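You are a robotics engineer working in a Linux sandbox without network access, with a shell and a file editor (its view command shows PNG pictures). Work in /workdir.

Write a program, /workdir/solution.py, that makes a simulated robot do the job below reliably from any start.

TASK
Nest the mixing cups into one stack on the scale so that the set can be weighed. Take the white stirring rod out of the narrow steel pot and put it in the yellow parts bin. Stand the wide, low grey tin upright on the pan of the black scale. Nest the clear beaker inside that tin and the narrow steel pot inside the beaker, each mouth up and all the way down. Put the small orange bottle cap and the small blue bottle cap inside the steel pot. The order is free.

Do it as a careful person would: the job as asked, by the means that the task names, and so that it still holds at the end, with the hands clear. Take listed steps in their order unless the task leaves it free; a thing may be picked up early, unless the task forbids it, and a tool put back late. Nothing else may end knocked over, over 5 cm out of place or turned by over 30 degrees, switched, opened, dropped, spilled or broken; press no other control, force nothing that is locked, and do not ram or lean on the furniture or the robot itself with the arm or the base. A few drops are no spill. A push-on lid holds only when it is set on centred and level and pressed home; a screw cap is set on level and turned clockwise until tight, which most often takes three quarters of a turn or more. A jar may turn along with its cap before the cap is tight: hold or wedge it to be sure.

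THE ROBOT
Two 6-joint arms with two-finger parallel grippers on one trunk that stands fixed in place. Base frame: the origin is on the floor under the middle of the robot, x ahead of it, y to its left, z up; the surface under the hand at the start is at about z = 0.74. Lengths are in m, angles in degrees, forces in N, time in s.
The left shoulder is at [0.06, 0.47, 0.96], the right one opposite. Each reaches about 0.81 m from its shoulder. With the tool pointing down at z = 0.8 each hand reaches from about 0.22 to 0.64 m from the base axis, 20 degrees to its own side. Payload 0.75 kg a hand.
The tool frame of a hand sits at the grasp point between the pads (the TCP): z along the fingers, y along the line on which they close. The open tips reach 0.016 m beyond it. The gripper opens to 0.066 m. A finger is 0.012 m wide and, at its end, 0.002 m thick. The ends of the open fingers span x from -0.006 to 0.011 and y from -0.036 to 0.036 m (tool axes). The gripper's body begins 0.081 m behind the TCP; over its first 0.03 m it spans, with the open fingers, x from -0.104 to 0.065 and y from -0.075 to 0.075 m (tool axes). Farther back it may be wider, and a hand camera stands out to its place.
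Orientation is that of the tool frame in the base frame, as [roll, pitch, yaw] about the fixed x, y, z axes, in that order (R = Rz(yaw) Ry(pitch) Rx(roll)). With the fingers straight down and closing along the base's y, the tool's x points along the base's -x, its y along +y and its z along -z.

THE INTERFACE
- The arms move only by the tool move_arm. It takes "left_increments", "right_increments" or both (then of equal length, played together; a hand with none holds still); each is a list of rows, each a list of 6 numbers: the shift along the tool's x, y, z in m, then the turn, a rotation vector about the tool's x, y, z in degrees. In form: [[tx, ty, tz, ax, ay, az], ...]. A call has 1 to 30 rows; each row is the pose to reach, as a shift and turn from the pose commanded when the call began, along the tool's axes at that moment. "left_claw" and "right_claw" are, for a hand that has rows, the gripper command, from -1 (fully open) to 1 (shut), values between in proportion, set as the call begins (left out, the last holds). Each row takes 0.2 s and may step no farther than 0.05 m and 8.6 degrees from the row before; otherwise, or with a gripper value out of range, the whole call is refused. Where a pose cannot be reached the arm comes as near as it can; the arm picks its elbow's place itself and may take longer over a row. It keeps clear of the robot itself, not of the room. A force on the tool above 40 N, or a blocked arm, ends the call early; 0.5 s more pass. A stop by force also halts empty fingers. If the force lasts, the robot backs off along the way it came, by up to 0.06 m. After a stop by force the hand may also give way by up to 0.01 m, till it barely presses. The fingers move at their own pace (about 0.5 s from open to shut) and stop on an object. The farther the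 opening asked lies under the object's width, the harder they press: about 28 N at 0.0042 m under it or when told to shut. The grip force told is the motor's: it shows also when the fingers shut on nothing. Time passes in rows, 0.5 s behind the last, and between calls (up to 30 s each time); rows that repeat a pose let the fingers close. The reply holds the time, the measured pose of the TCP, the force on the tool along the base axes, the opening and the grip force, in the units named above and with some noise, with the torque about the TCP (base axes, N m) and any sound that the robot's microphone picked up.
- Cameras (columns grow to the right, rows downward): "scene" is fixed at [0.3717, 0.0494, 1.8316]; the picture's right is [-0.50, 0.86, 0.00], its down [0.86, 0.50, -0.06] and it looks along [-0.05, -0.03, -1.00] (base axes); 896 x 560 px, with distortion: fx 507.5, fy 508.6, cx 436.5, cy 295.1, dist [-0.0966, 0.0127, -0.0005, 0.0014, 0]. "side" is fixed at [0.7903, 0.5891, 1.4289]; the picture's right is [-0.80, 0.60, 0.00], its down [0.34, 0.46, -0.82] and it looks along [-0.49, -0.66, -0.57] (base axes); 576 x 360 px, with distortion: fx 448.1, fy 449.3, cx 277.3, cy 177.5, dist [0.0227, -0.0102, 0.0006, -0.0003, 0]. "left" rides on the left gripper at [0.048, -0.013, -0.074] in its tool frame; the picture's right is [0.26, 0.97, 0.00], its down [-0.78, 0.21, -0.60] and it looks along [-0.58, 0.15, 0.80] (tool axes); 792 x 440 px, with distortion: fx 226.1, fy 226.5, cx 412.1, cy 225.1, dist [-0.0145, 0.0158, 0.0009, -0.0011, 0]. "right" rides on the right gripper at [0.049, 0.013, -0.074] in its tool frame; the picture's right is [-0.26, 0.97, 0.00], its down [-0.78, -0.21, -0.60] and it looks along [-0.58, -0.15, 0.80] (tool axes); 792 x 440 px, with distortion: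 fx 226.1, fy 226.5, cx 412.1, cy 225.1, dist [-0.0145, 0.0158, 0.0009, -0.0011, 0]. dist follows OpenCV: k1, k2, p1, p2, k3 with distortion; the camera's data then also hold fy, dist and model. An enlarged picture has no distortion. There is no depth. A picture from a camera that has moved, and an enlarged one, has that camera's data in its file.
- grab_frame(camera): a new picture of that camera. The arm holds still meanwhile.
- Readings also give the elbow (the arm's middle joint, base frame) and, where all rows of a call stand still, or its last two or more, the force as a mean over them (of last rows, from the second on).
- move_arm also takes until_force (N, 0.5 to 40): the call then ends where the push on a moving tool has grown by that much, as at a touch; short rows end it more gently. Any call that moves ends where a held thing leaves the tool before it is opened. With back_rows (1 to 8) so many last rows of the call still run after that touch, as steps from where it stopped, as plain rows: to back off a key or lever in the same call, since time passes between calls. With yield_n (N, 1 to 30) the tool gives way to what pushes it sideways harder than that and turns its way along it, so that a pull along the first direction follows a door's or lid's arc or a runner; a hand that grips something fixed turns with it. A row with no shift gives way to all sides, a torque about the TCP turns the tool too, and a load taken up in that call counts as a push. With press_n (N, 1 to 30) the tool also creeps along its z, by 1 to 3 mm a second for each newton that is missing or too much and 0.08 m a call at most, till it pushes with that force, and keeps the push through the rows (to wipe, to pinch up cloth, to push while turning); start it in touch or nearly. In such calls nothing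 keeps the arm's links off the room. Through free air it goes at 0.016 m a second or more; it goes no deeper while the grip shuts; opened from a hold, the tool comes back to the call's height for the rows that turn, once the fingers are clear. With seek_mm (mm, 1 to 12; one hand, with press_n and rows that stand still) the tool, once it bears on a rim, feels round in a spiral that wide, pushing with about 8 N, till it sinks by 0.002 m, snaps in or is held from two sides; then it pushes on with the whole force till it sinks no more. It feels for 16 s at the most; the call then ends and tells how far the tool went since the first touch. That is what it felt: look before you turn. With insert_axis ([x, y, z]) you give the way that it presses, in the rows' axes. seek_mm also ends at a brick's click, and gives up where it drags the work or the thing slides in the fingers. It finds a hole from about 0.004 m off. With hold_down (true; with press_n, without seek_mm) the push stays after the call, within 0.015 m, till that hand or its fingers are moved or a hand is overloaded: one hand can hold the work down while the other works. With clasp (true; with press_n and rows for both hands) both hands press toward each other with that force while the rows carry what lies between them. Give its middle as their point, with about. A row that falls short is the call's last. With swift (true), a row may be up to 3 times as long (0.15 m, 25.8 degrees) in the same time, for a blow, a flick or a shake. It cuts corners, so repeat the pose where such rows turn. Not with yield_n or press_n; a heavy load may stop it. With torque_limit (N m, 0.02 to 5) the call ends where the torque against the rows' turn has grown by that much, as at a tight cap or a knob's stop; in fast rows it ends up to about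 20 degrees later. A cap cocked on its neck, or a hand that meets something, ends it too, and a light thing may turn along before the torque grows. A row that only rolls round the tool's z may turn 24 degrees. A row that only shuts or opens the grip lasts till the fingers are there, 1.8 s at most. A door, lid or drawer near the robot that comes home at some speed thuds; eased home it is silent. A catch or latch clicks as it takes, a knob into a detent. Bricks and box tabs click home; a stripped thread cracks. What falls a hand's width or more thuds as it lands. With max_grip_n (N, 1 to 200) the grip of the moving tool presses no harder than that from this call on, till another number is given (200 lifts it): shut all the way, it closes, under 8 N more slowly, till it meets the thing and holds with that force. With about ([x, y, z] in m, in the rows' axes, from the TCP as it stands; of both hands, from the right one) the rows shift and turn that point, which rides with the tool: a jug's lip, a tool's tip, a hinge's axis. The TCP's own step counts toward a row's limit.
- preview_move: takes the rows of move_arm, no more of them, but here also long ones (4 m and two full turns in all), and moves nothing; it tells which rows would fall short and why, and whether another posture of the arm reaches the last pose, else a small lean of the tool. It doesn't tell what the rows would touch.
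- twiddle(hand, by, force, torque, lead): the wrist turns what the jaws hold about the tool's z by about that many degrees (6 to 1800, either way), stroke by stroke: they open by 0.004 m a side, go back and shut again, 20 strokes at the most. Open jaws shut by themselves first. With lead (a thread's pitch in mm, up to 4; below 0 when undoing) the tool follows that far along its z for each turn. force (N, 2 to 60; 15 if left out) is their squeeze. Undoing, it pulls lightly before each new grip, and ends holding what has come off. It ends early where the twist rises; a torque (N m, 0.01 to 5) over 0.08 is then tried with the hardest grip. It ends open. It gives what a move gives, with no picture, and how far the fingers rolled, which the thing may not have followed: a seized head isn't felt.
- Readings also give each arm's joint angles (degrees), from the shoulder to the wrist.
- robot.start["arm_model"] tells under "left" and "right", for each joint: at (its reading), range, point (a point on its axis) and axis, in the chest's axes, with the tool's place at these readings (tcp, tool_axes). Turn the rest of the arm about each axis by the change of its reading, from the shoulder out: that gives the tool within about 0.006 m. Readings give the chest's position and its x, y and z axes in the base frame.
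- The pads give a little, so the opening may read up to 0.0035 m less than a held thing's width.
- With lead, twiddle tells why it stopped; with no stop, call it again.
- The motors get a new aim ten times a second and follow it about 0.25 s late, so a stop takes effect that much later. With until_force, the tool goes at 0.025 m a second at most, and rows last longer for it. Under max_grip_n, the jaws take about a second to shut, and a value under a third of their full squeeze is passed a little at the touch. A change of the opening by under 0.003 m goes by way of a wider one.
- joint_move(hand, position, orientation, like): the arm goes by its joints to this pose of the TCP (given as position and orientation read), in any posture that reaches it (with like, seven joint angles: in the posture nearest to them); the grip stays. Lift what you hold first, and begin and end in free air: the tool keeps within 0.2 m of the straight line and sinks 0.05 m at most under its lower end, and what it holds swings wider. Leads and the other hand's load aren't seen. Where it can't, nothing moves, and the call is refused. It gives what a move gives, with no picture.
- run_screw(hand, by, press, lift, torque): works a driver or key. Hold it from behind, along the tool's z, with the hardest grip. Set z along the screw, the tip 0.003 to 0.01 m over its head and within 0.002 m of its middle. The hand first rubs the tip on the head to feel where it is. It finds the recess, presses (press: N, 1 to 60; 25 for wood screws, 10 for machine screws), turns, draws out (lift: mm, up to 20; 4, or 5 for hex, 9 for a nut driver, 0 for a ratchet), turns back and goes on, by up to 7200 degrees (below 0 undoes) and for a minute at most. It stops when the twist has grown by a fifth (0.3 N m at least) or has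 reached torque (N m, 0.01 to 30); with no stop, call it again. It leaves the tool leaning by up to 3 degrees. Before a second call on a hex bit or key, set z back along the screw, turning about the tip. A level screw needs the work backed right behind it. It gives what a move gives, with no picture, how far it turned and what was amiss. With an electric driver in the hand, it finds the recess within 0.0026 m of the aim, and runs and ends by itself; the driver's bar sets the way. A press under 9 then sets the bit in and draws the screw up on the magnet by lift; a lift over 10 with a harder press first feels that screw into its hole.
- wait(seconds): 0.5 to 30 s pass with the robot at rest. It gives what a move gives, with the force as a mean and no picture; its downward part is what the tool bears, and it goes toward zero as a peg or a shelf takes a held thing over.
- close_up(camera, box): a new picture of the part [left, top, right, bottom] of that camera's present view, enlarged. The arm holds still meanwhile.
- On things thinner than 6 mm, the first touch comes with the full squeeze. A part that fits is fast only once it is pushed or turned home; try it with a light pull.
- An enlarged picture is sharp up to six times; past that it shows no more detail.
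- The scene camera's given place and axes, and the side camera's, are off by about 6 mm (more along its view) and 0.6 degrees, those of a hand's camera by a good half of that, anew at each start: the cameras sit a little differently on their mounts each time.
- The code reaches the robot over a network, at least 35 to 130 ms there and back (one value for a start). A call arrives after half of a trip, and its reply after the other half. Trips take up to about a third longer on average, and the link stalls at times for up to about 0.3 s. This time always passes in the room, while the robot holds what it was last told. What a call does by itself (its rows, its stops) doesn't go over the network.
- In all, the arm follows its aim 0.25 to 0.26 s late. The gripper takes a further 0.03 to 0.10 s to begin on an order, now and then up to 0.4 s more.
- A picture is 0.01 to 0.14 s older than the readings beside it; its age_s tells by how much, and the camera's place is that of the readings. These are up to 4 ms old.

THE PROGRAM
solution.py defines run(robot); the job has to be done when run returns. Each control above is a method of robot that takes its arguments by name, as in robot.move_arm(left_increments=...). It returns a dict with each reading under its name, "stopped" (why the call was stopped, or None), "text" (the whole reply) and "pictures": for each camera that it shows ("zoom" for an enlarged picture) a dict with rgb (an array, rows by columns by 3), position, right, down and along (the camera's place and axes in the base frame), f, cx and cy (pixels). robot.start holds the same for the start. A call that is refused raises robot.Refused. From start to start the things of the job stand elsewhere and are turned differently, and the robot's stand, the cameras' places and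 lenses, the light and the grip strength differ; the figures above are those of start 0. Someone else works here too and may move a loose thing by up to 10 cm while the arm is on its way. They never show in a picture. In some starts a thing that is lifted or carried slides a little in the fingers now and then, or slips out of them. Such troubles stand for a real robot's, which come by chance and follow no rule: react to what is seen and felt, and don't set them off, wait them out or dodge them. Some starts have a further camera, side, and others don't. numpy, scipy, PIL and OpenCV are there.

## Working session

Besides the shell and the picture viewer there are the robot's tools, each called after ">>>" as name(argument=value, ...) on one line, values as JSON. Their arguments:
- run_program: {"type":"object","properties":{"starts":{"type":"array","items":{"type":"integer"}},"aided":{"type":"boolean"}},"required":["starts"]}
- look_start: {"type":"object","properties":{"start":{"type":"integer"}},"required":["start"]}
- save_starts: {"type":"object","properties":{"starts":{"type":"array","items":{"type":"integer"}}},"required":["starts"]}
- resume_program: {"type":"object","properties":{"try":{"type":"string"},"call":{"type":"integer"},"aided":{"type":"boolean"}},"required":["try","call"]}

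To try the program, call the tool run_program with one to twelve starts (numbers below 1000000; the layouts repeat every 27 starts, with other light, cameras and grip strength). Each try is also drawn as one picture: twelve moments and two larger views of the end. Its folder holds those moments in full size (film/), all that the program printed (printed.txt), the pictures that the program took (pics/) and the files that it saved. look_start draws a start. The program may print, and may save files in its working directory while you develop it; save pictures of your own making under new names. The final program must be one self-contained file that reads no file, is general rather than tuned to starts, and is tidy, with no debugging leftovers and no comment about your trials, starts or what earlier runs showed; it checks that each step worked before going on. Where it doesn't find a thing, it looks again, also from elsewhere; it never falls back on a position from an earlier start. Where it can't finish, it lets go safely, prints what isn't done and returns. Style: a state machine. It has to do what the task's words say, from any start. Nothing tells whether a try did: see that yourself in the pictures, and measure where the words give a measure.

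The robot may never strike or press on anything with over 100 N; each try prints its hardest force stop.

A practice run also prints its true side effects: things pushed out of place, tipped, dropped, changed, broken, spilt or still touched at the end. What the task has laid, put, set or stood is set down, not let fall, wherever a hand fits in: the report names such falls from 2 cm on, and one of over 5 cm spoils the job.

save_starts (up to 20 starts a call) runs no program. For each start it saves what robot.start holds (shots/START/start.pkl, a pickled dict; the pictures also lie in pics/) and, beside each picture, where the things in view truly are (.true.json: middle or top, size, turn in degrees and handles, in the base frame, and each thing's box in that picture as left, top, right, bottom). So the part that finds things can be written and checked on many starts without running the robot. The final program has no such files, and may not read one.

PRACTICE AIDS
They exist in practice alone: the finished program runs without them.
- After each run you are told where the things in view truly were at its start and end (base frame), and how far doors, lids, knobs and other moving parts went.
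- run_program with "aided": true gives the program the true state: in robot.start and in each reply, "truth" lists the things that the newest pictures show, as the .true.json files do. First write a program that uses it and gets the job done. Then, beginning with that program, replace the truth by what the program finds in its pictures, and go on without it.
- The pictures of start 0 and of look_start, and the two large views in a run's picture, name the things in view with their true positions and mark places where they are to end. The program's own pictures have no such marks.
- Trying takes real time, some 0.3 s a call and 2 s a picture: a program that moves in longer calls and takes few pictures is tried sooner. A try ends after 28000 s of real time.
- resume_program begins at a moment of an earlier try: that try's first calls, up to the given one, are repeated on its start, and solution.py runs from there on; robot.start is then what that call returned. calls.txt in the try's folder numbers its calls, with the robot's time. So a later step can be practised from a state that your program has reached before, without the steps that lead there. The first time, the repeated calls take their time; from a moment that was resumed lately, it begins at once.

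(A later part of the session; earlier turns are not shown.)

View /workdir/shots/0/pics/000_scene.png

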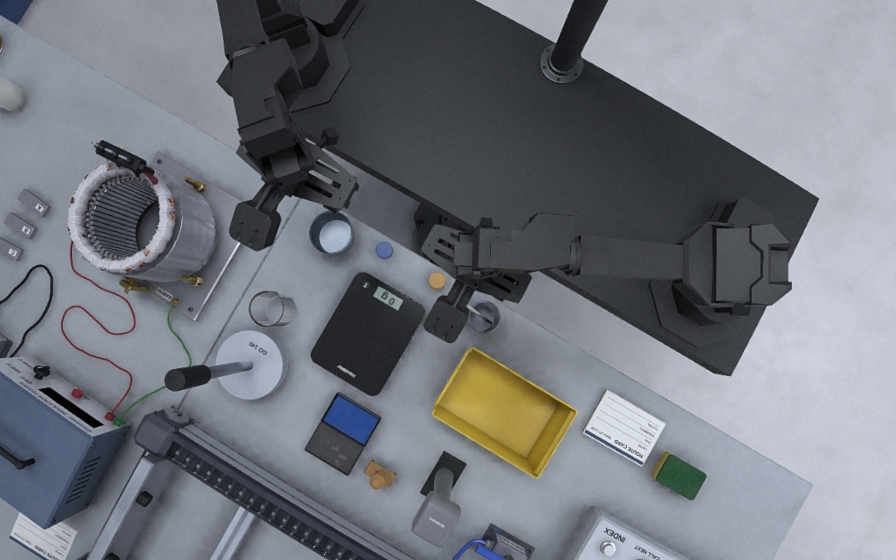

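```bash
cd /workdir; cat > tab.py <<'E'
import json,glob,pickle,sys
for s in range(40):
    th={}
    for c in ['scene','left','right','side']:
        try: d=json.load(open(f'shots/{s}/pics/000_{c}.true.json'))
        except: continue
        for t in d['things']:
            th.setdefault((t['name'],tuple(t.get('centre',t.get('top')))),t)
    d=pickle.load(open(f'shots/{s}/start.pkl','rb'))
    print('==',s,list(d['pictures']),d['left_position'],d['right_position'],d['chest position'], d['pictures']['scene']['position'])
    for k in sorted(th):
        t=th[k]
        if 'tare' in k[0]: continue
        print('   ',k[0],k[1],t.get('size'),t.get('yaw'),t.get('tilt'),t.get('foot_top_z'))
E
python3 tab.py | head -270
```

```text
== 0 ['scene', 'right', 'left', 'side'] [0.2844, 0.0589, 1.0497] [0.2969, -0.1935, 1.133] [0.0002, -0.0001, 0.9601] [0.3717 0.0494 1.8316]
    bench scale (0.469, -0.07, 0.749) [0.17, 0.22, 0.018] -90.0 0 [0.74, 0.758]
    bench scale pan (0.487, -0.07, 0.758) [0.146, 0.14] -90.0 None None
    lab beaker (0.52, -0.26, 0.787) [0.075, 0.071, 0.095] -4.0 0 [0.74, 0.835]
    lid (0.299, -0.13, 0.748) [0.036, 0.036, 0.016] -90.0 0 [0.74, 0.756]
    lid (0.299, 0.0, 0.748) [0.036, 0.036, 0.016] -90.0 0 [0.74, 0.756]
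    repair kit bin (0.458, 0.24, 0.802) [0.15, 0.235, 0.125] -1.0 0 [0.74, 0.865]
    scrap tin (0.326, -0.236, 0.77) [0.09, 0.088, 0.06] -1.0 0 [0.74, 0.8]
    stirrer pot (0.319, 0.12, 0.78) [0.064, 0.062, 0.08] -90.0 0 [0.74, 0.82]
    stirring rod (0.319, 0.101, 0.816) [0.012, 0.005, 0.16] -90.0 30 [0.744, 0.888]
== 1 ['scene', 'right', 'left', 'side'] [0.316, 0.1593, 1.0515] [0.2695, -0.1063, 1.0755] [-0.0, 0.0001, 0.9599] [ 0.6348 -0.0343  1.7691]
    bench scale (0.5, 0.018, 0.749) [0.17, 0.22, 0.018] -90.0 0 [0.74, 0.758]
    bench scale pan (0.518, 0.018, 0.758) [0.146, 0.14] -90.0 None None
    lab beaker (0.444, -0.222, 0.787) [0.075, 0.071, 0.095] -70.0 0 [0.74, 0.835]
    lid (0.33, -0.042, 0.748) [0.036, 0.036, 0.016] -90.0 0 [0.74, 0.756]
    lid (0.33, 0.088, 0.748) [0.036, 0.036, 0.016] -90.0 0 [0.74, 0.756]
    repair kit bin (0.54, 0.268, 0.802) [0.15, 0.235, 0.125] 0.0 0 [0.74, 0.865]
    scrap tin (0.319, -0.25, 0.77) [0.09, 0.088, 0.06] 75.0 0 [0.74, 0.8]
    stirrer pot (0.35, 0.208, 0.78) [0.064, 0.062, 0.08] -90.0 0 [0.74, 0.82]
    stirring rod (0.35, 0.189, 0.816) [0.012, 0.005, 0.16] -90.0 30 [0.744, 0.888]
== 2 ['scene', 'right', 'left', 'side'] [0.3333, 0.1192, 1.0499] [0.2686, -0.1109, 1.098] [-0.0001, 0.0001, 0.9601] [0.477  0.323  1.7651]
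    barcode scanner (0.69, 0.259, 0.836) [0.066, 0.115, 0.193] 90.0 0 [0.74, 0.933]
    bench scale (0.5, -0.031, 0.749) [0.17, 0.22, 0.018] -90.0 0 [0.74, 0.758]
    bench scale pan (0.518, -0.031, 0.758) [0.146, 0.14] -90.0 None None
    lab beaker (0.537, -0.182, 0.787) [0.075, 0.071, 0.095] -4.0 0 [0.74, 0.835]
    lid (0.33, -0.091, 0.748) [0.036, 0.036, 0.016] -90.0 0 [0.74, 0.756]
    lid (0.33, 0.039, 0.748) [0.036, 0.036, 0.016] -90.0 0 [0.74, 0.756]
    repair kit bin (0.502, 0.235, 0.802) [0.15, 0.235, 0.125] -17.0 0 [0.74, 0.865]
    scrap tin (0.459, -0.296, 0.77) [0.09, 0.088, 0.06] 137.0 0 [0.74, 0.8]
    stirrer pot (0.35, 0.159, 0.78) [0.064, 0.062, 0.08] -90.0 0 [0.74, 0.82]
    stirring rod (0.35, 0.14, 0.816) [0.012, 0.005, 0.16] -90.0 30 [0.744, 0.888]
== 3 ['scene', 'right', 'left', 'side'] [0.2734, 0.0972, 1.0833] [0.3216, -0.1488, 1.0522] [-0.0, 0.0001, 0.9598] [0.6971 0.1357 1.7893]
    bench scale (0.55, -0.021, 0.749) [0.17, 0.22, 0.018] -90.0 0 [0.74, 0.758]
    bench scale pan (0.568, -0.021, 0.758) [0.146, 0.14] -90.0 None None
    lab beaker (0.559, -0.299, 0.787) [0.075, 0.071, 0.095] 122.0 0 [0.74, 0.835]
    lid (0.38, -0.081, 0.748) [0.036, 0.036, 0.016] -90.0 0 [0.74, 0.756]
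    lid (0.38, 0.049, 0.748) [0.036, 0.036, 0.016] -90.0 0 [0.74, 0.756]
    repair kit bin (0.58, 0.277, 0.802) [0.15, 0.235, 0.125] -175.0 0 [0.74, 0.865]
    scrap tin (0.425, -0.235, 0.77) [0.09, 0.088, 0.06] 46.0 0 [0.74, 0.8]
    stirrer pot (0.4, 0.169, 0.78) [0.064, 0.062, 0.08] -90.0 0 [0.74, 0.82]
    stirring rod (0.4, 0.15, 0.816) [0.012, 0.005, 0.16] -90.0 30 [0.744, 0.888]
== 4 ['scene', 'right', 'left', 'side'] [0.2781, 0.0834, 1.0505] [0.3102, -0.1715, 1.0969] [-0.0001, 0.0, 0.9601] [0.6802 0.3169 2.0418]
    bench scale (0.5, 0.009, 0.749) [0.17, 0.22, 0.018] -90.0 0 [0.74, 0.758]
    bench scale pan (0.518, 0.009, 0.758) [0.146, 0.14] -90.0 None None
    lab beaker (0.424, -0.259, 0.787) [0.075, 0.071, 0.095] 11.0 0 [0.74, 0.835]
    lid (0.33, -0.051, 0.748) [0.036, 0.036, 0.016] -90.0 0 [0.74, 0.756]
    lid (0.33, 0.079, 0.748) [0.036, 0.036, 0.016] -90.0 0 [0.74, 0.756]
    repair kit bin (0.491, 0.242, 0.802) [0.15, 0.235, 0.125] -175.0 0 [0.74, 0.865]
    scrap tin (0.317, -0.196, 0.77) [0.09, 0.088, 0.06] 83.0 0 [0.74, 0.8]
    stator (0.5, -0.5, 0.907) [0.215, 0.216, 0.304] 95.0 0 [0.755, 1.059]
    stirrer pot (0.35, 0.199, 0.78) [0.064, 0.062, 0.08] -90.0 0 [0.74, 0.82]
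    stirring rod (0.35, 0.18, 0.816) [0.012, 0.005, 0.16] -90.0 30 [0.744, 0.888]
== 5 ['scene', 'right', 'left', 'side'] [0.3173, 0.1585, 1.0506] [0.28, -0.0751, 1.0502] [0.0001, -0.0001, 0.9599] [0.206  0.0764 1.8193]
    barcode scanner (0.64, 0.328, 0.836) [0.066, 0.115, 0.193] 90.0 0 [0.74, 0.933]
    bench scale (0.45, 0.038, 0.749) [0.17, 0.22, 0.018] -90.0 0 [0.74, 0.758]
    bench scale pan (0.468, 0.038, 0.758) [0.146, 0.14] -90.0 None None
    bore gauge (0.63, -0.142, 0.91) [0.145, 0.145, 0.34] -90.0 0 [0.74, 1.08]
    lab beaker (0.399, -0.269, 0.787) [0.075, 0.071, 0.095] 118.0 0 [0.74, 0.835]
    lid (0.28, -0.022, 0.748) [0.036, 0.036, 0.016] -90.0 0 [0.74, 0.756]
    lid (0.28, 0.108, 0.748) [0.036, 0.036, 0.016] -90.0 0 [0.74, 0.756]
    repair kit bin (0.456, 0.291, 0.802) [0.15, 0.235, 0.125] -21.0 0 [0.74, 0.865]
    scrap tin (0.263, -0.154, 0.77) [0.09, 0.088, 0.06] 149.0 0 [0.74, 0.8]
    stirrer pot (0.3, 0.228, 0.78) [0.064, 0.062, 0.08] -90.0 0 [0.74, 0.82]
    stirring rod (0.3, 0.209, 0.816) [0.012, 0.005, 0.16] -90.0 30 [0.744, 0.888]
== 6 ['scene', 'right', 'left', 'side'] [0.2785, 0.0822, 1.0509] [0.3139, -0.164, 1.0519] [-0.0001, -0.0001, 0.96] [0.5768 0.1474 1.7808]
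    bench scale (0.5, -0.041, 0.749) [0.17, 0.22, 0.018] -90.0 0 [0.74, 0.758]
    bench scale pan (0.518, -0.041, 0.758) [0.146, 0.14] -90.0 None None
    bore gauge (0.68, -0.221, 0.91) [0.145, 0.145, 0.34] -90.0 0 [0.74, 1.08]
    lab beaker (0.494, -0.348, 0.787) [0.075, 0.071, 0.095] 148.0 0 [0.74, 0.835]
    lid (0.33, -0.101, 0.748) [0.036, 0.036, 0.016] -90.0 0 [0.74, 0.756]
    lid (0.33, 0.029, 0.748) [0.036, 0.036, 0.016] -90.0 0 [0.74, 0.756]
    repair kit bin (0.54, 0.209, 0.802) [0.15, 0.235, 0.125] 0.0 0 [0.74, 0.865]
    scrap tin (0.327, -0.202, 0.77) [0.09, 0.088, 0.06] -19.0 0 [0.74, 0.8]
    stirrer pot (0.35, 0.149, 0.78) [0.064, 0.062, 0.08] -90.0 0 [0.74, 0.82]
    stirring rod (0.35, 0.13, 0.816) [0.012, 0.005, 0.16] -90.0 30 [0.744, 0.888]
== 7 ['scene', 'right', 'left', 'side'] [0.2598, 0.1299, 1.1022] [0.2726, -0.0988, 1.1026] [-0.0, -0.0001, 0.96] [0.5881 0.1319 1.7476]
    bench scale (0.5, 0.021, 0.749) [0.17, 0.22, 0.018] -90.0 0 [0.74, 0.758]
    bench scale pan (0.518, 0.021, 0.758) [0.146, 0.14] -90.0 None None
    lab beaker (0.533, -0.153, 0.787) [0.075, 0.071, 0.095] 56.0 0 [0.74, 0.835]
    lid (0.33, -0.039, 0.748) [0.036, 0.036, 0.016] -90.0 0 [0.74, 0.756]
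    lid (0.33, 0.091, 0.748) [0.036, 0.036, 0.016] -90.0 0 [0.74, 0.756]
    repair kit bin (0.502, 0.262, 0.802) [0.15, 0.235, 0.125] -7.0 0 [0.74, 0.865]
    scrap tin (0.386, -0.187, 0.77) [0.09, 0.088, 0.06] -58.0 0 [0.74, 0.8]
    stirrer pot (0.35, 0.211, 0.78) [0.064, 0.062, 0.08] -90.0 0 [0.74, 0.82]
    stirring rod (0.35, 0.192, 0.816) [0.012, 0.005, 0.16] -90.0 30 [0.744, 0.888]
== 8 ['scene', 'right', 'left', 'side'] [0.2857, 0.0515, 1.0496] [0.2976, -0.192, 1.1048] [-0.0001, -0.0, 0.96] [ 0.6266 -0.1435  1.7988]
    bench scale (0.55, -0.082, 0.749) [0.17, 0.22, 0.018] -90.0 0 [0.74, 0.758]
    bench scale pan (0.568, -0.082, 0.758) [0.146, 0.14] -90.0 None None
    lab beaker (0.573, -0.31, 0.787) [0.075, 0.071, 0.095] 118.0 0 [0.74, 0.835]
    lid (0.38, -0.142, 0.748) [0.036, 0.036, 0.016] -90.0 0 [0.74, 0.756]
    lid (0.38, -0.012, 0.748) [0.036, 0.036, 0.016] -90.0 0 [0.74, 0.756]
    repair kit bin (0.529, 0.266, 0.802) [0.15, 0.235, 0.125] -97.0 0 [0.74, 0.865]
    scrap tin (0.406, -0.26, 0.77) [0.09, 0.088, 0.06] -126.0 0 [0.74, 0.8]
    stirrer pot (0.4, 0.108, 0.78) [0.064, 0.062, 0.08] -90.0 0 [0.74, 0.82]
    stirring rod (0.4, 0.089, 0.816) [0.012, 0.005, 0.16] -90.0 30 [0.744, 0.888]
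== 9 ['scene', 'right', 'left', 'side'] [0.2811, 0.0734, 1.0928] [0.3283, -0.1324, 1.0505] [0.0, -0.0, 0.9599] [ 0.4966 -0.1165  1.7825]
    bench scale (0.5, -0.02, 0.749) [0.17, 0.22, 0.018] -90.0 0 [0.74, 0.758]
    bench scale pan (0.518, -0.02, 0.758) [0.146, 0.14] -90.0 None None
    bore gauge (0.68, -0.2, 0.91) [0.145, 0.145, 0.34] -90.0 0 [0.74, 1.08]
    lab beaker (0.422, -0.184, 0.787) [0.075, 0.071, 0.095] 50.0 0 [0.74, 0.835]
    lid (0.33, -0.08, 0.748) [0.036, 0.036, 0.016] -90.0 0 [0.74, 0.756]
    lid (0.33, 0.05, 0.748) [0.036, 0.036, 0.016] -90.0 0 [0.74, 0.756]
    repair kit bin (0.495, 0.214, 0.802) [0.15, 0.235, 0.125] -4.0 0 [0.74, 0.865]
    scrap tin (0.378, -0.313, 0.77) [0.09, 0.088, 0.06] 127.0 0 [0.74, 0.8]
    stirrer pot (0.35, 0.17, 0.78) [0.064, 0.062, 0.08] -90.0 0 [0.74, 0.82]
    stirring rod (0.35, 0.151, 0.816) [0.012, 0.005, 0.16] -90.0 30 [0.744, 0.888]
== 10 ['scene', 'right', 'left', 'side'] [0.2768, 0.0873, 1.0779] [0.321, -0.1492, 1.0512] [-0.0001, -0.0001, 0.96] [0.5137 0.0329 1.7788]
    bench scale (0.485, -0.02, 0.749) [0.17, 0.22, 0.018] -90.0 0 [0.74, 0.758]
    bench scale pan (0.503, -0.02, 0.758) [0.146, 0.14] -90.0 None None
    bore gauge (0.665, -0.2, 0.91) [0.145, 0.145, 0.34] -90.0 0 [0.74, 1.08]
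    lab beaker (0.51, -0.17, 0.787) [0.075, 0.071, 0.095] -167.0 0 [0.74, 0.835]
    lid (0.315, -0.08, 0.748) [0.036, 0.036, 0.016] -90.0 0 [0.74, 0.756]
    lid (0.315, 0.05, 0.748) [0.036, 0.036, 0.016] -90.0 0 [0.74, 0.756]
    repair kit bin (0.522, 0.222, 0.802) [0.15, 0.235, 0.125] -4.0 0 [0.74, 0.865]
    scrap tin (0.408, -0.297, 0.77) [0.09, 0.088, 0.06] 86.0 0 [0.74, 0.8]
    stator (0.45, -0.5, 0.907) [0.215, 0.216, 0.304] 95.0 0 [0.755, 1.059]
    stirrer pot (0.335, 0.17, 0.78) [0.064, 0.062, 0.08] -90.0 0 [0.74, 0.82]
    stirring rod (0.335, 0.151, 0.816) [0.012, 0.005, 0.16] -90.0 30 [0.744, 0.888]
== 11 ['scene', 'right', 'left', 'side'] [0.2868, 0.0435, 1.0505] [0.4059, -0.3845, 1.0948] [0.0, -0.0001, 0.96] [-0.0373  0.0166  1.7721]
    barcode scanner (0.657, 0.17, 0.836) [0.066, 0.115, 0.193] 90.0 0 [0.74, 0.933]
    bench scale (0.467, -0.12, 0.749) [0.17, 0.22, 0.018] -90.0 0 [0.74, 0.758]
    bench scale pan (0.485, -0.12, 0.758) [0.146, 0.14] -90.0 None None
    bore gauge (0.647, -0.3, 0.91) [0.145, 0.145, 0.34] -90.0 0 [0.74, 1.08]
    lab beaker (0.475, -0.408, 0.787) [0.075, 0.071, 0.095] 4.0 0 [0.74, 0.835]
    lid (0.297, -0.18, 0.748) [0.036, 0.036, 0.016] -90.0 0 [0.74, 0.756]
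    lid (0.297, -0.05, 0.748) [0.036, 0.036, 0.016] -90.0 0 [0.74, 0.756]
    repair kit bin (0.475, 0.186, 0.802) [0.15, 0.235, 0.125] 10.0 0 [0.74, 0.865]
    scrap tin (0.349, -0.333, 0.77) [0.09, 0.088, 0.06] 84.0 0 [0.74, 0.8]
    stator (0.5, -0.6, 0.907) [0.215, 0.216, 0.304] 95.0 0 [0.755, 1.059]
    stirrer pot (0.317, 0.07, 0.78) [0.064, 0.062, 0.08] -90.0 0 [0.74, 0.82]
    stirring rod (0.317, 0.051, 0.816) [0.012, 0.005, 0.16] -90.0 30 [0.744, 0.888]
== 12 ['scene', 'right', 'left', 'side'] [0.2858, 0.0466, 1.0496] [0.2885, -0.2055, 1.1327] [-0.0001, 0.0001, 0.96] [0.6048 0.1202 1.7337]
    bench scale (0.516, -0.07, 0.749) [0.17, 0.22, 0.018] -90.0 0 [0.74, 0.758]
    bench scale pan (0.534, -0.07, 0.758) [0.146, 0.14] -90.0 None None
    lab beaker (0.516, -0.238, 0.787) [0.075, 0.071, 0.095] 83.0 0 [0.74, 0.835]
    lid (0.346, -0.13, 0.748) [0.036, 0.036, 0.016] -90.0 0 [0.74, 0.756]
    lid (0.346, 0.0, 0.748) [0.036, 0.036, 0.016] -90.0 0 [0.74, 0.756]
    repair kit bin (0.522, 0.205, 0.802) [0.15, 0.235, 0.125] -163.0 0 [0.74, 0.865]
    scrap tin (0.373, -0.295, 0.77) [0.09, 0.088, 0.06] 90.0 0 [0.74, 0.8]
    stirrer pot (0.366, 0.12, 0.78) [0.064, 0.062, 0.08] -90.0 0 [0.74, 0.82]
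    stirring rod (0.366, 0.101, 0.816) [0.012, 0.005, 0.16] -90.0 30 [0.744, 0.888]
== 13 ['scene', 'right', 'left', 'side'] [0.3349, 0.1154, 1.0498] [0.3137, -0.1643, 1.0515] [-0.0002, -0.0, 0.9602] [ 0.5538 -0.1164  1.7735]
    barcode scanner (0.69, 0.247, 0.836) [0.066, 0.115, 0.193] 90.0 0 [0.74, 0.933]
    bench scale (0.5, -0.043, 0.749) [0.17, 0.22, 0.018] -90.0 0 [0.74, 0.758]
    bench scale pan (0.518, -0.043, 0.758) [0.146, 0.14] -90.0 None None
    bore gauge (0.68, -0.223, 0.91) [0.145, 0.145, 0.34] -90.0 0 [0.74, 1.08]
    lab beaker (0.535, -0.245, 0.787) [0.075, 0.071, 0.095] -154.0 0 [0.74, 0.835]
    lid (0.33, -0.103, 0.748) [0.036, 0.036, 0.016] -90.0 0 [0.74, 0.756]
    lid (0.33, 0.027, 0.748) [0.036, 0.036, 0.016] -90.0 0 [0.74, 0.756]
    repair kit bin (0.54, 0.207, 0.802) [0.15, 0.235, 0.125] 0.0 0 [0.74, 0.865]
    scrap tin (0.326, -0.337, 0.77) [0.09, 0.088, 0.06] 57.0 0 [0.74, 0.8]
    stirrer pot (0.35, 0.147, 0.78) [0.064, 0.062, 0.08] -90.0 0 [0.74, 0.82]
    stirring rod (0.35, 0.128, 0.816) [0.012, 0.005, 0.16] -90.0 30 [0.744, 0.888]
== 14 ['scene', 'right', 'left', 'side'] [0.3227, 0.1458, 1.0505] [0.3246, -0.1423, 1.0511] [0.0001, -0.0001, 0.9601] [0.4655 0.0993 1.7877]
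    barcode scanner (0.69, 0.31, 0.836) [0.066, 0.115, 0.193] 90.0 0 [0.74, 0.933]
    bench scale (0.5, 0.02, 0.749) [0.17, 0.22, 0.018] -90.0 0 [0.74, 0.758]
    bench scale pan (0.518, 0.02, 0.758) [0.146, 0.14] -90.0 None None
    bore gauge (0.68, -0.16, 0.91) [0.145, 0.145, 0.34] -90.0 0 [0.74, 1.08]
    lab beaker (0.457, -0.225, 0.787) [0.075, 0.071, 0.095] 57.0 0 [0.74, 0.835]
    lid (0.33, -0.04, 0.748) [0.036, 0.036, 0.016] -90.0 0 [0.74, 0.756]
    lid (0.33, 0.09, 0.748) [0.036, 0.036, 0.016] -90.0 0 [0.74, 0.756]
    repair kit bin (0.478, 0.244, 0.802) [0.15, 0.235, 0.125] 176.0 0 [0.74, 0.865]
    scrap tin (0.323, -0.225, 0.77) [0.09, 0.088, 0.06] -173.0 0 [0.74, 0.8]
    stirrer pot (0.35, 0.21, 0.78) [0.064, 0.062, 0.08] -90.0 0 [0.74, 0.82]
    stirring rod (0.35, 0.191, 0.816) [0.012, 0.005, 0.16] -90.0 30 [0.744, 0.888]
== 15 ['scene', 'right', 'left', 'side'] [0.2789, 0.0817, 1.0505] [0.3043, -0.1812, 1.122] [-0.0, 0.0001, 0.96] [ 0.4691 -0.1961  1.8447]
    barcode scanner (0.645, 0.22, 0.836) [0.066, 0.115, 0.193] 90.0 0 [0.74, 0.933]
    bench scale (0.455, -0.07, 0.749) [0.17, 0.22, 0.018] -90.0 0 [0.74, 0.758]
    bench scale pan (0.473, -0.07, 0.758) [0.146, 0.14] -90.0 None None
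    lab beaker (0.516, -0.374, 0.787) [0.075, 0.071, 0.095] 174.0 0 [0.74, 0.835]
    lid (0.285, -0.13, 0.748) [0.036, 0.036, 0.016] -90.0 0 [0.74, 0.756]
    lid (0.285, 0.0, 0.748) [0.036, 0.036, 0.016] -90.0 0 [0.74, 0.756]
    repair kit bin (0.445, 0.264, 0.802) [0.15, 0.235, 0.125] 85.0 0 [0.74, 0.865]
    scrap tin (0.396, -0.23, 0.77) [0.09, 0.088, 0.06] -149.0 0 [0.74, 0.8]
    stirrer pot (0.305, 0.12, 0.78) [0.064, 0.062, 0.08] -90.0 0 [0.74, 0.82]
    stirring rod (0.305, 0.101, 0.816) [0.012, 0.005, 0.16] -90.0 30 [0.744, 0.888]
== 16 ['scene', 'right', 'left', 'side'] [0.2647, 0.1192, 1.0958] [0.3358, -0.1114, 1.0502] [0.0, -0.0003, 0.9602] [ 0.654  -0.0607  1.7643]
    bench scale (0.5, 0.05, 0.749) [0.17, 0.22, 0.018] -90.0 0 [0.74, 0.758]
    bench scale pan (0.518, 0.05, 0.758) [0.146, 0.14] -90.0 None None
    bore gauge (0.68, -0.13, 0.91) [0.145, 0.145, 0.34] -90.0 0 [0.74, 1.08]
    lab beaker (0.495, -0.175, 0.787) [0.075, 0.071, 0.095] -95.0 0 [0.74, 0.835]
    lid (0.33, -0.01, 0.748) [0.036, 0.036, 0.016] -90.0 0 [0.74, 0.756]
    lid (0.33, 0.12, 0.748) [0.036, 0.036, 0.016] -90.0 0 [0.74, 0.756]
    repair kit bin (0.473, 0.277, 0.802) [0.15, 0.235, 0.125] -2.0 0 [0.74, 0.865]
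    scrap tin (0.327, -0.262, 0.77) [0.09, 0.088, 0.06] -66.0 0 [0.74, 0.8]
    stirrer pot (0.35, 0.24, 0.78) [0.064, 0.062, 0.08] -90.0 0 [0.74, 0.82]
    stirring rod (0.35, 0.221, 0.816) [0.012, 0.005, 0.16] -90.0 30 [0.744, 0.888]
== 17 ['scene', 'right', 'left', 'side'] [0.2829, 0.0631, 1.0748] [0.3198, -0.1522, 1.0514] [0.0001, 0.0, 0.96] [0.5291 0.2131 1.7596]
    bench scale (0.506, -0.07, 0.749) [0.17, 0.22, 0.018] -90.0 0 [0.74, 0.758]
    bench scale pan (0.524, -0.07, 0.758) [0.146, 0.14] -90.0 None None
    lab beaker (0.517, -0.228, 0.787) [0.075, 0.071, 0.095] 34.0 0 [0.74, 0.835]
    lid (0.336, -0.13, 0.748) [0.036, 0.036, 0.016] -90.0 0 [0.74, 0.756]
    lid (0.336, 0.0, 0.748) [0.036, 0.036, 0.016] -90.0 0 [0.74, 0.756]
    repair kit bin (0.478, 0.272, 0.802) [0.15, 0.235, 0.125] -104.0 0 [0.74, 0.865]
    scrap tin (0.398, -0.292, 0.77) [0.09, 0.088, 0.06] 5.0 0 [0.74, 0.8]
    stirrer pot (0.356, 0.12, 0.78) [0.064, 0.062, 0.08] -90.0 0 [0.74, 0.82]
    stirring rod (0.356, 0.101, 0.816) [0.012, 0.005, 0.16] -90.0 30 [0.744, 0.888]
== 18 ['scene', 'right', 'left', 'side'] [0.2894, 0.0212, 1.0496] [0.3769, -0.3839, 1.0934] [-0.0, 0.0001, 0.9599] [ 0.4523 -0.1892  1.8064]
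    barcode scanner (0.64, 0.191, 0.836) [0.066, 0.115, 0.193] 90.0 0 [0.74, 0.933]
    bench scale (0.45, -0.099, 0.749) [0.17, 0.22, 0.018] -90.0 0 [0.74, 0.758]
    bench scale pan (0.468, -0.099, 0.758) [0.146, 0.14] -90.0 None None
    bore gauge (0.63, -0.279, 0.91) [0.145, 0.145, 0.34] -90.0 0 [0.74, 1.08]
    earthing finger (0.571, -0.6, 0.809) None None None None
    lab beaker (0.473, -0.376, 0.787) [0.075, 0.071, 0.095] -72.0 0 [0.74, 0.835]
    lid (0.28, -0.159, 0.748) [0.036, 0.036, 0.016] -90.0 0 [0.74, 0.756]
    lid (0.28, -0.029, 0.748) [0.036, 0.036, 0.016] -90.0 0 [0.74, 0.756]
    repair kit bin (0.49, 0.151, 0.802) [0.15, 0.235, 0.125] 0.0 0 [0.74, 0.865]
    scrap tin (0.33, -0.34, 0.77) [0.09, 0.088, 0.06] 75.0 0 [0.74, 0.8]
    stator (0.45, -0.6, 0.907) [0.215, 0.216, 0.304] 95.0 0 [0.755, 1.059]
    stirrer pot (0.3, 0.091, 0.78) [0.064, 0.062, 0.08] -90.0 0 [0.74, 0.82]
    stirring rod (0.3, 0.072, 0.816) [0.012, 0.005, 0.16] -90.0 30 [0.744, 0.888]
== 19 ['scene', 'right', 'left', 'side'] [0.3279, 0.1348, 1.0508] [0.3244, -0.1413, 1.0514] [0.0001, -0.0, 0.9599] [0.5276 0.2832 1.7774]
    barcode scanner (0.64, 0.308, 0.836) [0.066, 0.115, 0.193] 90.0 0 [0.74, 0.933]
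    bench scale (0.45, 0.018, 0.749) [0.17, 0.22, 0.018] -90.0 0 [0.74, 0.758]
    bench scale pan (0.468, 0.018, 0.758) [0.146, 0.14] -90.0 None None
    bore gauge (0.63, -0.162, 0.91) [0.145, 0.145, 0.34] -90.0 0 [0.74, 1.08]
    ink pad (0.66, 0.078, 0.748) [0.11, 0.144, 0.016] -90.0 0 [0.74, 0.756]
    lab beaker (0.49, -0.127, 0.787) [0.075, 0.071, 0.095] 108.0 0 [0.74, 0.835]
    lid (0.28, -0.042, 0.748) [0.036, 0.036, 0.016] -90.0 0 [0.74, 0.756]
    lid (0.28, 0.088, 0.748) [0.036, 0.036, 0.016] -90.0 0 [0.74, 0.756]
    repair kit bin (0.452, 0.285, 0.802) [0.15, 0.235, 0.125] 5.0 0 [0.74, 0.865]
    scrap tin (0.409, -0.277, 0.77) [0.09, 0.088, 0.06] 50.0 0 [0.74, 0.8]
    stator (0.45, -0.5, 0.907) [0.215, 0.216, 0.304] 95.0 0 [0.755, 1.059]
    stirrer pot (0.3, 0.208, 0.78) [0.064, 0.062, 0.08] -90.0 0 [0.74, 0.82]
    stirring rod (0.3, 0.189, 0.816) [0.012, 0.005, 0.16] -90.0 30 [0.744, 0.888]
== 20 ['scene', 'right', 'left', 'side'] [0.3379, 0.1061, 1.0503] [0.3246, -0.1419, 1.0508] [0.0, 0.0, 0.9602] [ 0.0721 -0.0786  2.1548]
    barcode scanner (0.64, 0.295, 0.836) [0.066, 0.115, 0.193] 90.0 0 [0.74, 0.933]
    barcode scanner trigger (0.674, 0.295, 0.865) None None None None
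    bench scale (0.45, 0.005, 0.749) [0.17, 0.22, 0.018] -90.0 0 [0.74, 0.758]
    bench scale pan (0.468, 0.005, 0.758) [0.146, 0.14] -90.0 None None
    bore gauge (0.63, -0.175, 0.91) [0.145, 0.145, 0.34] -90.0 0 [0.74, 1.08]
    ink pad (0.66, 0.065, 0.748) [0.11, 0.144, 0.016] -90.0 0 [0.74, 0.756]
    lab beaker (0.439, -0.265, 0.787) [0.075, 0.071, 0.095] 140.0 0 [0.74, 0.835]
    lid (0.28, -0.055, 0.748) [0.036, 0.036, 0.016] -90.0 0 [0.74, 0.756]
    lid (0.28, 0.075, 0.748) [0.036, 0.036, 0.016] -90.0 0 [0.74, 0.756]
    repair kit bin (0.458, 0.269, 0.802) [0.15, 0.235, 0.125] -170.0 0 [0.74, 0.865]
    scrap tin (0.272, -0.248, 0.77) [0.09, 0.088, 0.06] 96.0 0 [0.74, 0.8]
    stirrer pot (0.3, 0.195, 0.78) [0.064, 0.062, 0.08] -90.0 0 [0.74, 0.82]
    stirring rod (0.3, 0.176, 0.816) [0.012, 0.005, 0.16] -90.0 30 [0.744, 0.888]
== 21 ['scene', 'right', 'left', 'side'] [0.3086, 0.1741, 1.0842] [0.3181, -0.1566, 1.0512] [0.0002, 0.0, 0.9603] [0.626  0.2139 1.7228]
    bench scale (0.5, 0.005, 0.749) [0.17, 0.22, 0.018] -90.0 0 [0.74, 0.758]
    bench scale pan (0.518, 0.005, 0.758) [0.146, 0.14] -90.0 None None
    bore gauge (0.68, -0.175, 0.91) [0.145, 0.145, 0.34] -90.0 0 [0.74, 1.08]
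    lab beaker (0.524, -0.164, 0.787) [0.075, 0.071, 0.095] 74.0 0 [0.74, 0.835]
    lid (0.33, -0.055, 0.748) [0.036, 0.036, 0.016] -90.0 0 [0.74, 0.756]
    lid (0.33, 0.075, 0.748) [0.036, 0.036, 0.016] -90.0 0 [0.74, 0.756]
    repair kit bin (0.54, 0.255, 0.802) [0.15, 0.235, 0.125] 0.0 0 [0.74, 0.865]
    scrap tin (0.35, -0.155, 0.77) [0.09, 0.088, 0.06] 33.0 0 [0.74, 0.8]
    stirrer pot (0.35, 0.195, 0.78) [0.064, 0.062, 0.08] -90.0 0 [0.74, 0.82]
    stirring rod (0.35, 0.176, 0.816) [0.012, 0.005, 0.16] -90.0 30 [0.744, 0.888]
== 22 ['scene', 'right', 'left', 'side'] [0.2862, 0.0464, 1.0497] [0.3251, -0.2641, 1.1043] [-0.0, -0.0002, 0.9599] [ 0.5768 -0.2193  1.7801]
    bench scale (0.489, -0.07, 0.749) [0.17, 0.22, 0.018] -90.0 0 [0.74, 0.758]
    bench scale pan (0.507, -0.07, 0.758) [0.146, 0.14] -90.0 None None
    lab beaker (0.519, -0.308, 0.787) [0.075, 0.071, 0.095] -139.0 0 [0.74, 0.835]
    lid (0.319, -0.13, 0.748) [0.036, 0.036, 0.016] -90.0 0 [0.74, 0.756]
    lid (0.319, 0.0, 0.748) [0.036, 0.036, 0.016] -90.0 0 [0.74, 0.756]
    repair kit bin (0.517, 0.219, 0.802) [0.15, 0.235, 0.125] 3.0 0 [0.74, 0.865]
    scrap tin (0.378, -0.294, 0.77) [0.09, 0.088, 0.06] 2.0 0 [0.74, 0.8]
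    stator (0.45, -0.55, 0.907) [0.215, 0.216, 0.304] 95.0 0 [0.755, 1.059]
    stirrer pot (0.339, 0.12, 0.78) [0.064, 0.062, 0.08] -90.0 0 [0.74, 0.82]
    stirring rod (0.339, 0.101, 0.816) [0.012, 0.005, 0.16] -90.0 30 [0.744, 0.888]
== 23 ['scene', 'right', 'left', 'side'] [0.2833, 0.0638, 1.05] [0.3206, -0.1505, 1.0511] [0.0001, 0.0001, 0.9598] [0.553  0.2359 1.7505]
    bench scale (0.489, -0.02, 0.749) [0.17, 0.22, 0.018] -90.0 0 [0.74, 0.758]
    bench scale pan (0.507, -0.02, 0.758) [0.146, 0.14] -90.0 None None
    bore gauge (0.669, -0.2, 0.91) [0.145, 0.145, 0.34] -90.0 0 [0.74, 1.08]
    lab beaker (0.469, -0.305, 0.787) [0.075, 0.071, 0.095] 106.0 0 [0.74, 0.835]
    lid (0.319, -0.08, 0.748) [0.036, 0.036, 0.016] -90.0 0 [0.74, 0.756]
    lid (0.319, 0.05, 0.748) [0.036, 0.036, 0.016] -90.0 0 [0.74, 0.756]
    repair kit bin (0.529, 0.23, 0.802) [0.15, 0.235, 0.125] 0.0 0 [0.74, 0.865]
    scrap tin (0.295, -0.293, 0.77) [0.09, 0.088, 0.06] -163.0 0 [0.74, 0.8]Traceback (most recent call last):
  File "/workdir/tab.py", line 14, in <module>
    print('   ',k[0],k[1],t.get('size'),t.get('yaw'),t.get('tilt'),t.get('foot_top_z'))
    ~~~~~^^^^^^^^^^^^^^^^^^^^^^^^^^^^^^^^^^^^^^^^^^^^^^^^^^^^^^^^^^^^^^^^^^^^^^^^^^^^^^
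BrokenPipeError: [Errno 32] Broken pipe
```

```bash
cd /workdir; mkdir -p v; cat > mont.py <<'E'
import sys,cv2,numpy as np
out=sys.argv[1]; cols=int(sys.argv[2]); sc=float(sys.argv[3]); fs=sys.argv[4:]
ims=[cv2.imread(f) for f in fs]
ims=[cv2.resize(i,None,fx=sc,fy=sc,interpolation=cv2.INTER_AREA if sc<1 else cv2.INTER_CUBIC) for i in ims]
h=max(i.shape[0] for i in ims); w=max(i.shape[1] for i in ims)
rows=(len(ims)+cols-1)//cols
M=np.zeros((rows*h,cols*w,3),np.uint8)
for k,(i,f) in enumerate(zip(ims,fs)):
    cv2.putText(i,f[-32:],(4,14),0,0.45,(0,255,255),1)
    M[k//cols*h:k//cols*h+i.shape[0],k%cols*w:k%cols*w+i.shape[1]]=i
cv2.imwrite(out,M)
E
python3 mont.py v/m1.png 3 0.7 shots/{1,2,3,4,5,6,7,8,9}/pics/000_scene.png
```

```text
(no output)
```

View /workdir/v/m1.png

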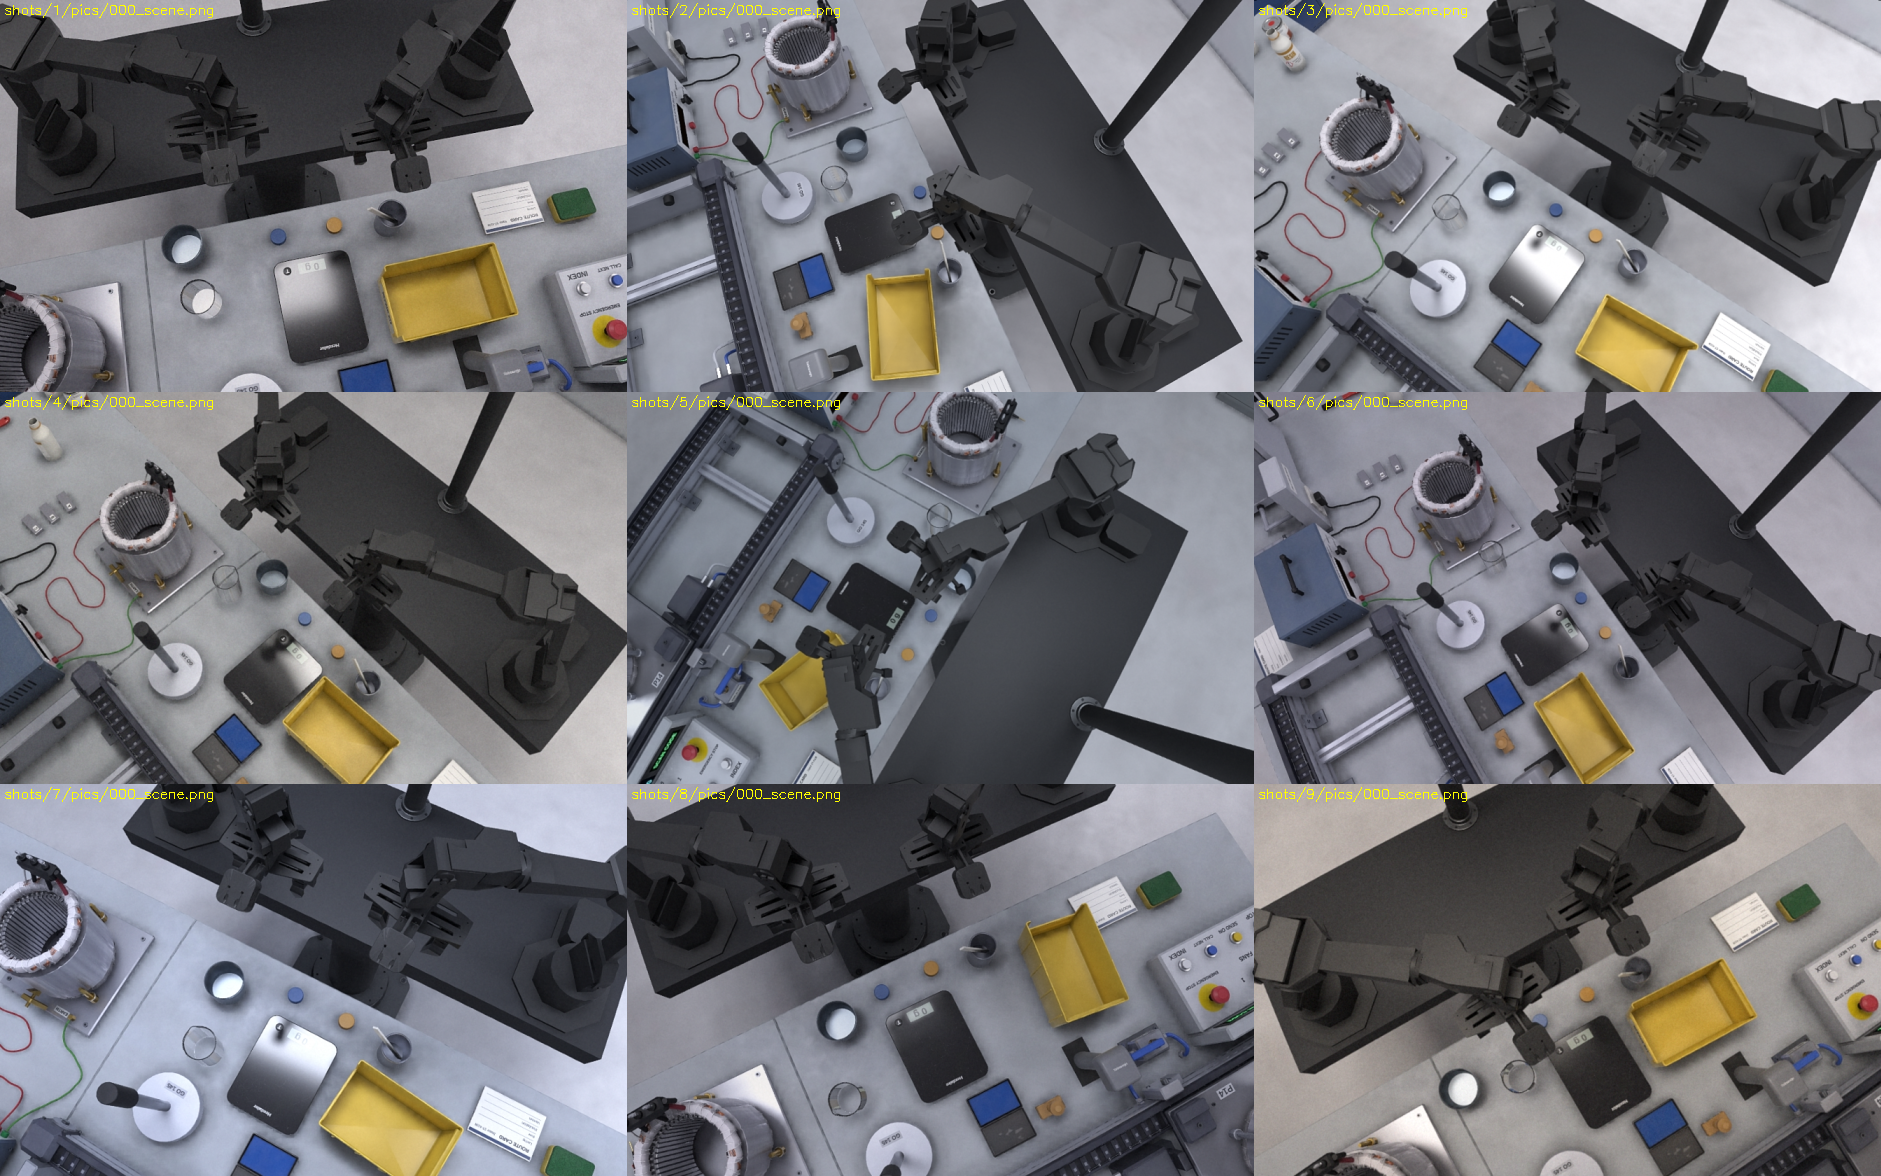

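```bash
cd /workdir; cat > tab2.py <<'E'
import json,pickle
for s in range(40):
    th={}
    for c in ['scene','left','right','side']:
        try: d=json.load(open(f'shots/{s}/pics/000_{c}.true.json'))
        except: continue
        for t in d['things']: th.setdefault(t['name'],t)
    d=pickle.load(open(f'shots/{s}/start.pkl','rb'))
    g=lambda n: '%.3f,%+.3f'%tuple((th[n].get('centre') or th[n]['top'])[:2]) if n in th else '    -      '
    import math
    p=th['bench scale pan']['top']
    print(s,'S' if 'side' in d['pictures'] else '-','pan',g('bench scale pan'),'L%.2f R%.2f'%(math.hypot(p[0]-.06,p[1]-.47),math.hypot(p[0]-.06,p[1]+.47)),'tin',g('scrap tin'),'bk',g('lab beaker'),'pot',g('stirrer pot'),'bin',g('repair kit bin'),th['repair kit bin']['yaw'],'rod',th.get('stirring rod',{}).get('yaw'))
E
python3 tab2.py
cat > solution.py <<'E'
import time, pickle, os, sys
import numpy as np
def run(robot):
    print(os.getcwd(), os.path.exists('/workdir/tab.py'), sys.version, os.cpu_count())
    print([m for m in dir(robot) if not m.startswith('_')])
    print(robot.start.keys())
    def T(name, **k):
        t=time.time(); r=getattr(robot,name)(**k); print('##',name,'%.2f s'%(time.time()-t), r.get('t'), list(r.get('pictures',{})), r['stopped']); return r
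    r=T('move_arm', left_increments=[[0,0.03*i,0,0,0,0] for i in range(1,11)], right_increments=[[0,-0.01*i,0,0,0,0] for i in range(1,11)])
    print(r['text']); print(r.keys())
    t=time.time()
    for c,p in r['pictures'].items(): print(c,type(p),p['rgb'].shape,time.time()-t)
    r=T('wait',seconds=0.5); print(r['text'])
    r=T('grab_frame',camera='scene'); print(r['text'])
    for b in ([290,195,370,275],[235,275,315,345],[450,285,520,345],[300,260,440,400],[360,230,460,300]):
        r=T('close_up',camera='scene',box=b); p=r['pictures']['zoom']; print({k:(v.shape if k=='rgb' else v) for k,v in p.items()})
    print(r['text'])
    r=T('preview_move',left_increments=[[-0.2,-0.4,0.2,0,0,0]]); print(r['text'])
    r=T('joint_move',hand='left',position=[0.3,0.2,0.95],orientation=[180,0,180]); print(r['text'])
    r=T('move_arm', left_increments=[[0,0,0,0,0,0]]*3,left_claw=1); print(r['text'])
    r=T('close_up',camera='left',box=[300,100,564,300]); p=r['pictures']['zoom']; print({k:(v.shape if k=='rgb' else v) for k,v in p.items()})
E
```

```text
0 S pan 0.487,-0.070 L0.69 R0.59 tin 0.326,-0.236 bk 0.520,-0.260 pot 0.319,+0.120 bin 0.458,+0.240 -1.0 rod -90.0
1 S pan 0.518,+0.018 L0.64 R0.67 tin 0.319,-0.250 bk 0.444,-0.222 pot 0.350,+0.208 bin 0.540,+0.268 0.0 rod -90.0
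2 S pan 0.518,-0.031 L0.68 R0.63 tin 0.459,-0.296 bk 0.537,-0.182 pot 0.350,+0.159 bin 0.502,+0.235 -17.0 rod -90.0
3 S pan 0.568,-0.021 L0.71 R0.68 tin 0.425,-0.235 bk 0.559,-0.299 pot 0.400,+0.169 bin 0.580,+0.277 -175.0 rod -90.0
4 S pan 0.518,+0.009 L0.65 R0.66 tin 0.317,-0.196 bk 0.424,-0.259 pot 0.350,+0.199 bin 0.491,+0.242 -175.0 rod -90.0
5 S pan 0.468,+0.038 L0.59 R0.65 tin 0.263,-0.154 bk 0.399,-0.269 pot 0.300,+0.228 bin 0.456,+0.291 -21.0 rod -90.0
6 S pan 0.518,-0.041 L0.69 R0.63 tin 0.327,-0.202 bk 0.494,-0.348 pot 0.350,+0.149 bin 0.540,+0.209 0.0 rod -90.0
7 S pan 0.518,+0.021 L0.64 R0.67 tin 0.386,-0.187 bk 0.533,-0.153 pot 0.350,+0.211 bin 0.502,+0.262 -7.0 rod -90.0
8 S pan 0.568,-0.082 L0.75 R0.64 tin 0.406,-0.260 bk 0.573,-0.310 pot 0.400,+0.108 bin 0.529,+0.266 -97.0 rod -90.0
9 S pan 0.518,-0.020 L0.67 R0.64 tin 0.378,-0.313 bk 0.422,-0.184 pot 0.350,+0.170 bin 0.495,+0.214 -4.0 rod -90.0
10 S pan 0.503,-0.020 L0.66 R0.63 tin 0.408,-0.297 bk 0.510,-0.170 pot 0.335,+0.170 bin 0.522,+0.222 -4.0 rod -90.0
11 S pan 0.485,-0.120 L0.73 R0.55 tin 0.349,-0.333 bk 0.475,-0.408 pot 0.317,+0.070 bin 0.475,+0.186 10.0 rod -90.0
12 S pan 0.534,-0.070 L0.72 R0.62 tin 0.373,-0.295 bk 0.516,-0.238 pot 0.366,+0.120 bin 0.522,+0.205 -163.0 rod -90.0
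13 S pan 0.518,-0.043 L0.69 R0.63 tin 0.326,-0.337 bk 0.535,-0.245 pot 0.350,+0.147 bin 0.540,+0.207 0.0 rod -90.0
14 S pan 0.518,+0.020 L0.64 R0.67 tin 0.323,-0.225 bk 0.457,-0.225 pot 0.350,+0.210 bin 0.478,+0.244 176.0 rod -90.0
15 S pan 0.473,-0.070 L0.68 R0.57 tin 0.396,-0.230 bk 0.516,-0.374 pot 0.305,+0.120 bin 0.445,+0.264 85.0 rod -90.0
16 S pan 0.518,+0.050 L0.62 R0.69 tin 0.327,-0.262 bk 0.495,-0.175 pot 0.350,+0.240 bin 0.473,+0.277 -2.0 rod -90.0
17 S pan 0.524,-0.070 L0.71 R0.61 tin 0.398,-0.292 bk 0.517,-0.228 pot 0.356,+0.120 bin 0.478,+0.272 -104.0 rod -90.0
18 S pan 0.468,-0.099 L0.70 R0.55 tin 0.330,-0.340 bk 0.473,-0.376 pot 0.300,+0.091 bin 0.490,+0.151 0.0 rod -90.0
19 S pan 0.468,+0.018 L0.61 R0.64 tin 0.409,-0.277 bk 0.490,-0.127 pot 0.300,+0.208 bin 0.452,+0.285 5.0 rod -90.0
20 S pan 0.468,+0.005 L0.62 R0.63 tin 0.272,-0.248 bk 0.439,-0.265 pot 0.300,+0.195 bin 0.458,+0.269 -170.0 rod -90.0
21 S pan 0.518,+0.005 L0.65 R0.66 tin 0.350,-0.155 bk 0.524,-0.164 pot 0.350,+0.195 bin 0.540,+0.255 0.0 rod -90.0
22 S pan 0.507,-0.070 L0.70 R0.60 tin 0.378,-0.294 bk 0.519,-0.308 pot 0.339,+0.120 bin 0.517,+0.219 3.0 rod -90.0
23 S pan 0.507,-0.020 L0.66 R0.63 tin 0.295,-0.293 bk 0.469,-0.305 pot 0.339,+0.170 bin 0.529,+0.230 0.0 rod -90.0
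24 S pan 0.568,-0.041 L0.72 R0.66 tin 0.388,-0.230 bk 0.546,-0.279 pot 0.400,+0.149 bin 0.535,+0.218 175.0 rod -90.0
25 S pan 0.473,-0.070 L0.68 R0.57 tin 0.312,-0.336 bk 0.440,-0.266 pot 0.305,+0.120 bin 0.435,+0.201 0.0 rod -90.0
26 S pan 0.568,-0.033 L0.71 R0.67 tin 0.434,-0.320 bk 0.434,-0.184 pot 0.400,+0.157 bin 0.562,+0.209 -14.0 rod -90.0
27 S pan 0.487,-0.070 L0.69 R0.59 tin 0.326,-0.236 bk 0.520,-0.260 pot 0.319,+0.120 bin 0.458,+0.240 -1.0 rod -90.0
28 S pan 0.518,+0.018 L0.64 R0.67 tin 0.319,-0.250 bk 0.444,-0.222 pot 0.350,+0.208 bin 0.540,+0.268 0.0 rod -90.0
29 S pan 0.518,-0.031 L0.68 R0.63 tin 0.459,-0.296 bk 0.537,-0.182 pot 0.350,+0.159 bin 0.502,+0.235 -17.0 rod -90.0
30 S pan 0.568,-0.021 L0.71 R0.68 tin 0.425,-0.235 bk 0.559,-0.299 pot 0.400,+0.169 bin 0.580,+0.277 -175.0 rod -90.0
31 S pan 0.518,+0.009 L0.65 R0.66 tin 0.317,-0.196 bk 0.424,-0.259 pot 0.350,+0.199 bin 0.491,+0.242 -175.0 rod -90.0
32 S pan 0.468,+0.038 L0.59 R0.65 tin 0.263,-0.154 bk 0.399,-0.269 pot 0.300,+0.228 bin 0.456,+0.291 -21.0 rod -90.0
33 S pan 0.518,-0.041 L0.69 R0.63 tin 0.327,-0.202 bk 0.495,-0.348 pot 0.350,+0.149 bin 0.540,+0.209 0.0 rod -90.0
34 S pan 0.518,+0.021 L0.64 R0.67 tin 0.386,-0.187 bk 0.533,-0.152 pot 0.350,+0.211 bin 0.502,+0.262 -7.0 rod -90.0
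35 S pan 0.568,-0.082 L0.75 R0.64 tin 0.406,-0.260 bk 0.573,-0.310 pot 0.400,+0.108 bin 0.529,+0.266 -97.0 rod -90.0
36 S pan 0.518,-0.020 L0.67 R0.64 tin 0.378,-0.313 bk 0.422,-0.184 pot 0.350,+0.170 bin 0.495,+0.214 -4.0 rod -90.0
37 S pan 0.503,-0.020 L0.66 R0.63 tin 0.408,-0.297 bk 0.510,-0.170 pot 0.335,+0.170 bin 0.522,+0.222 -4.0 rod -90.0
38 S pan 0.485,-0.120 L0.73 R0.55 tin 0.349,-0.333 bk 0.475,-0.408 pot 0.317,+0.070 bin 0.475,+0.186 10.0 rod -90.0
39 S pan 0.534,-0.070 L0.72 R0.62 tin 0.373,-0.295 bk 0.516,-0.238 pot 0.366,+0.120 bin 0.522,+0.205 -163.0 rod -90.0
```

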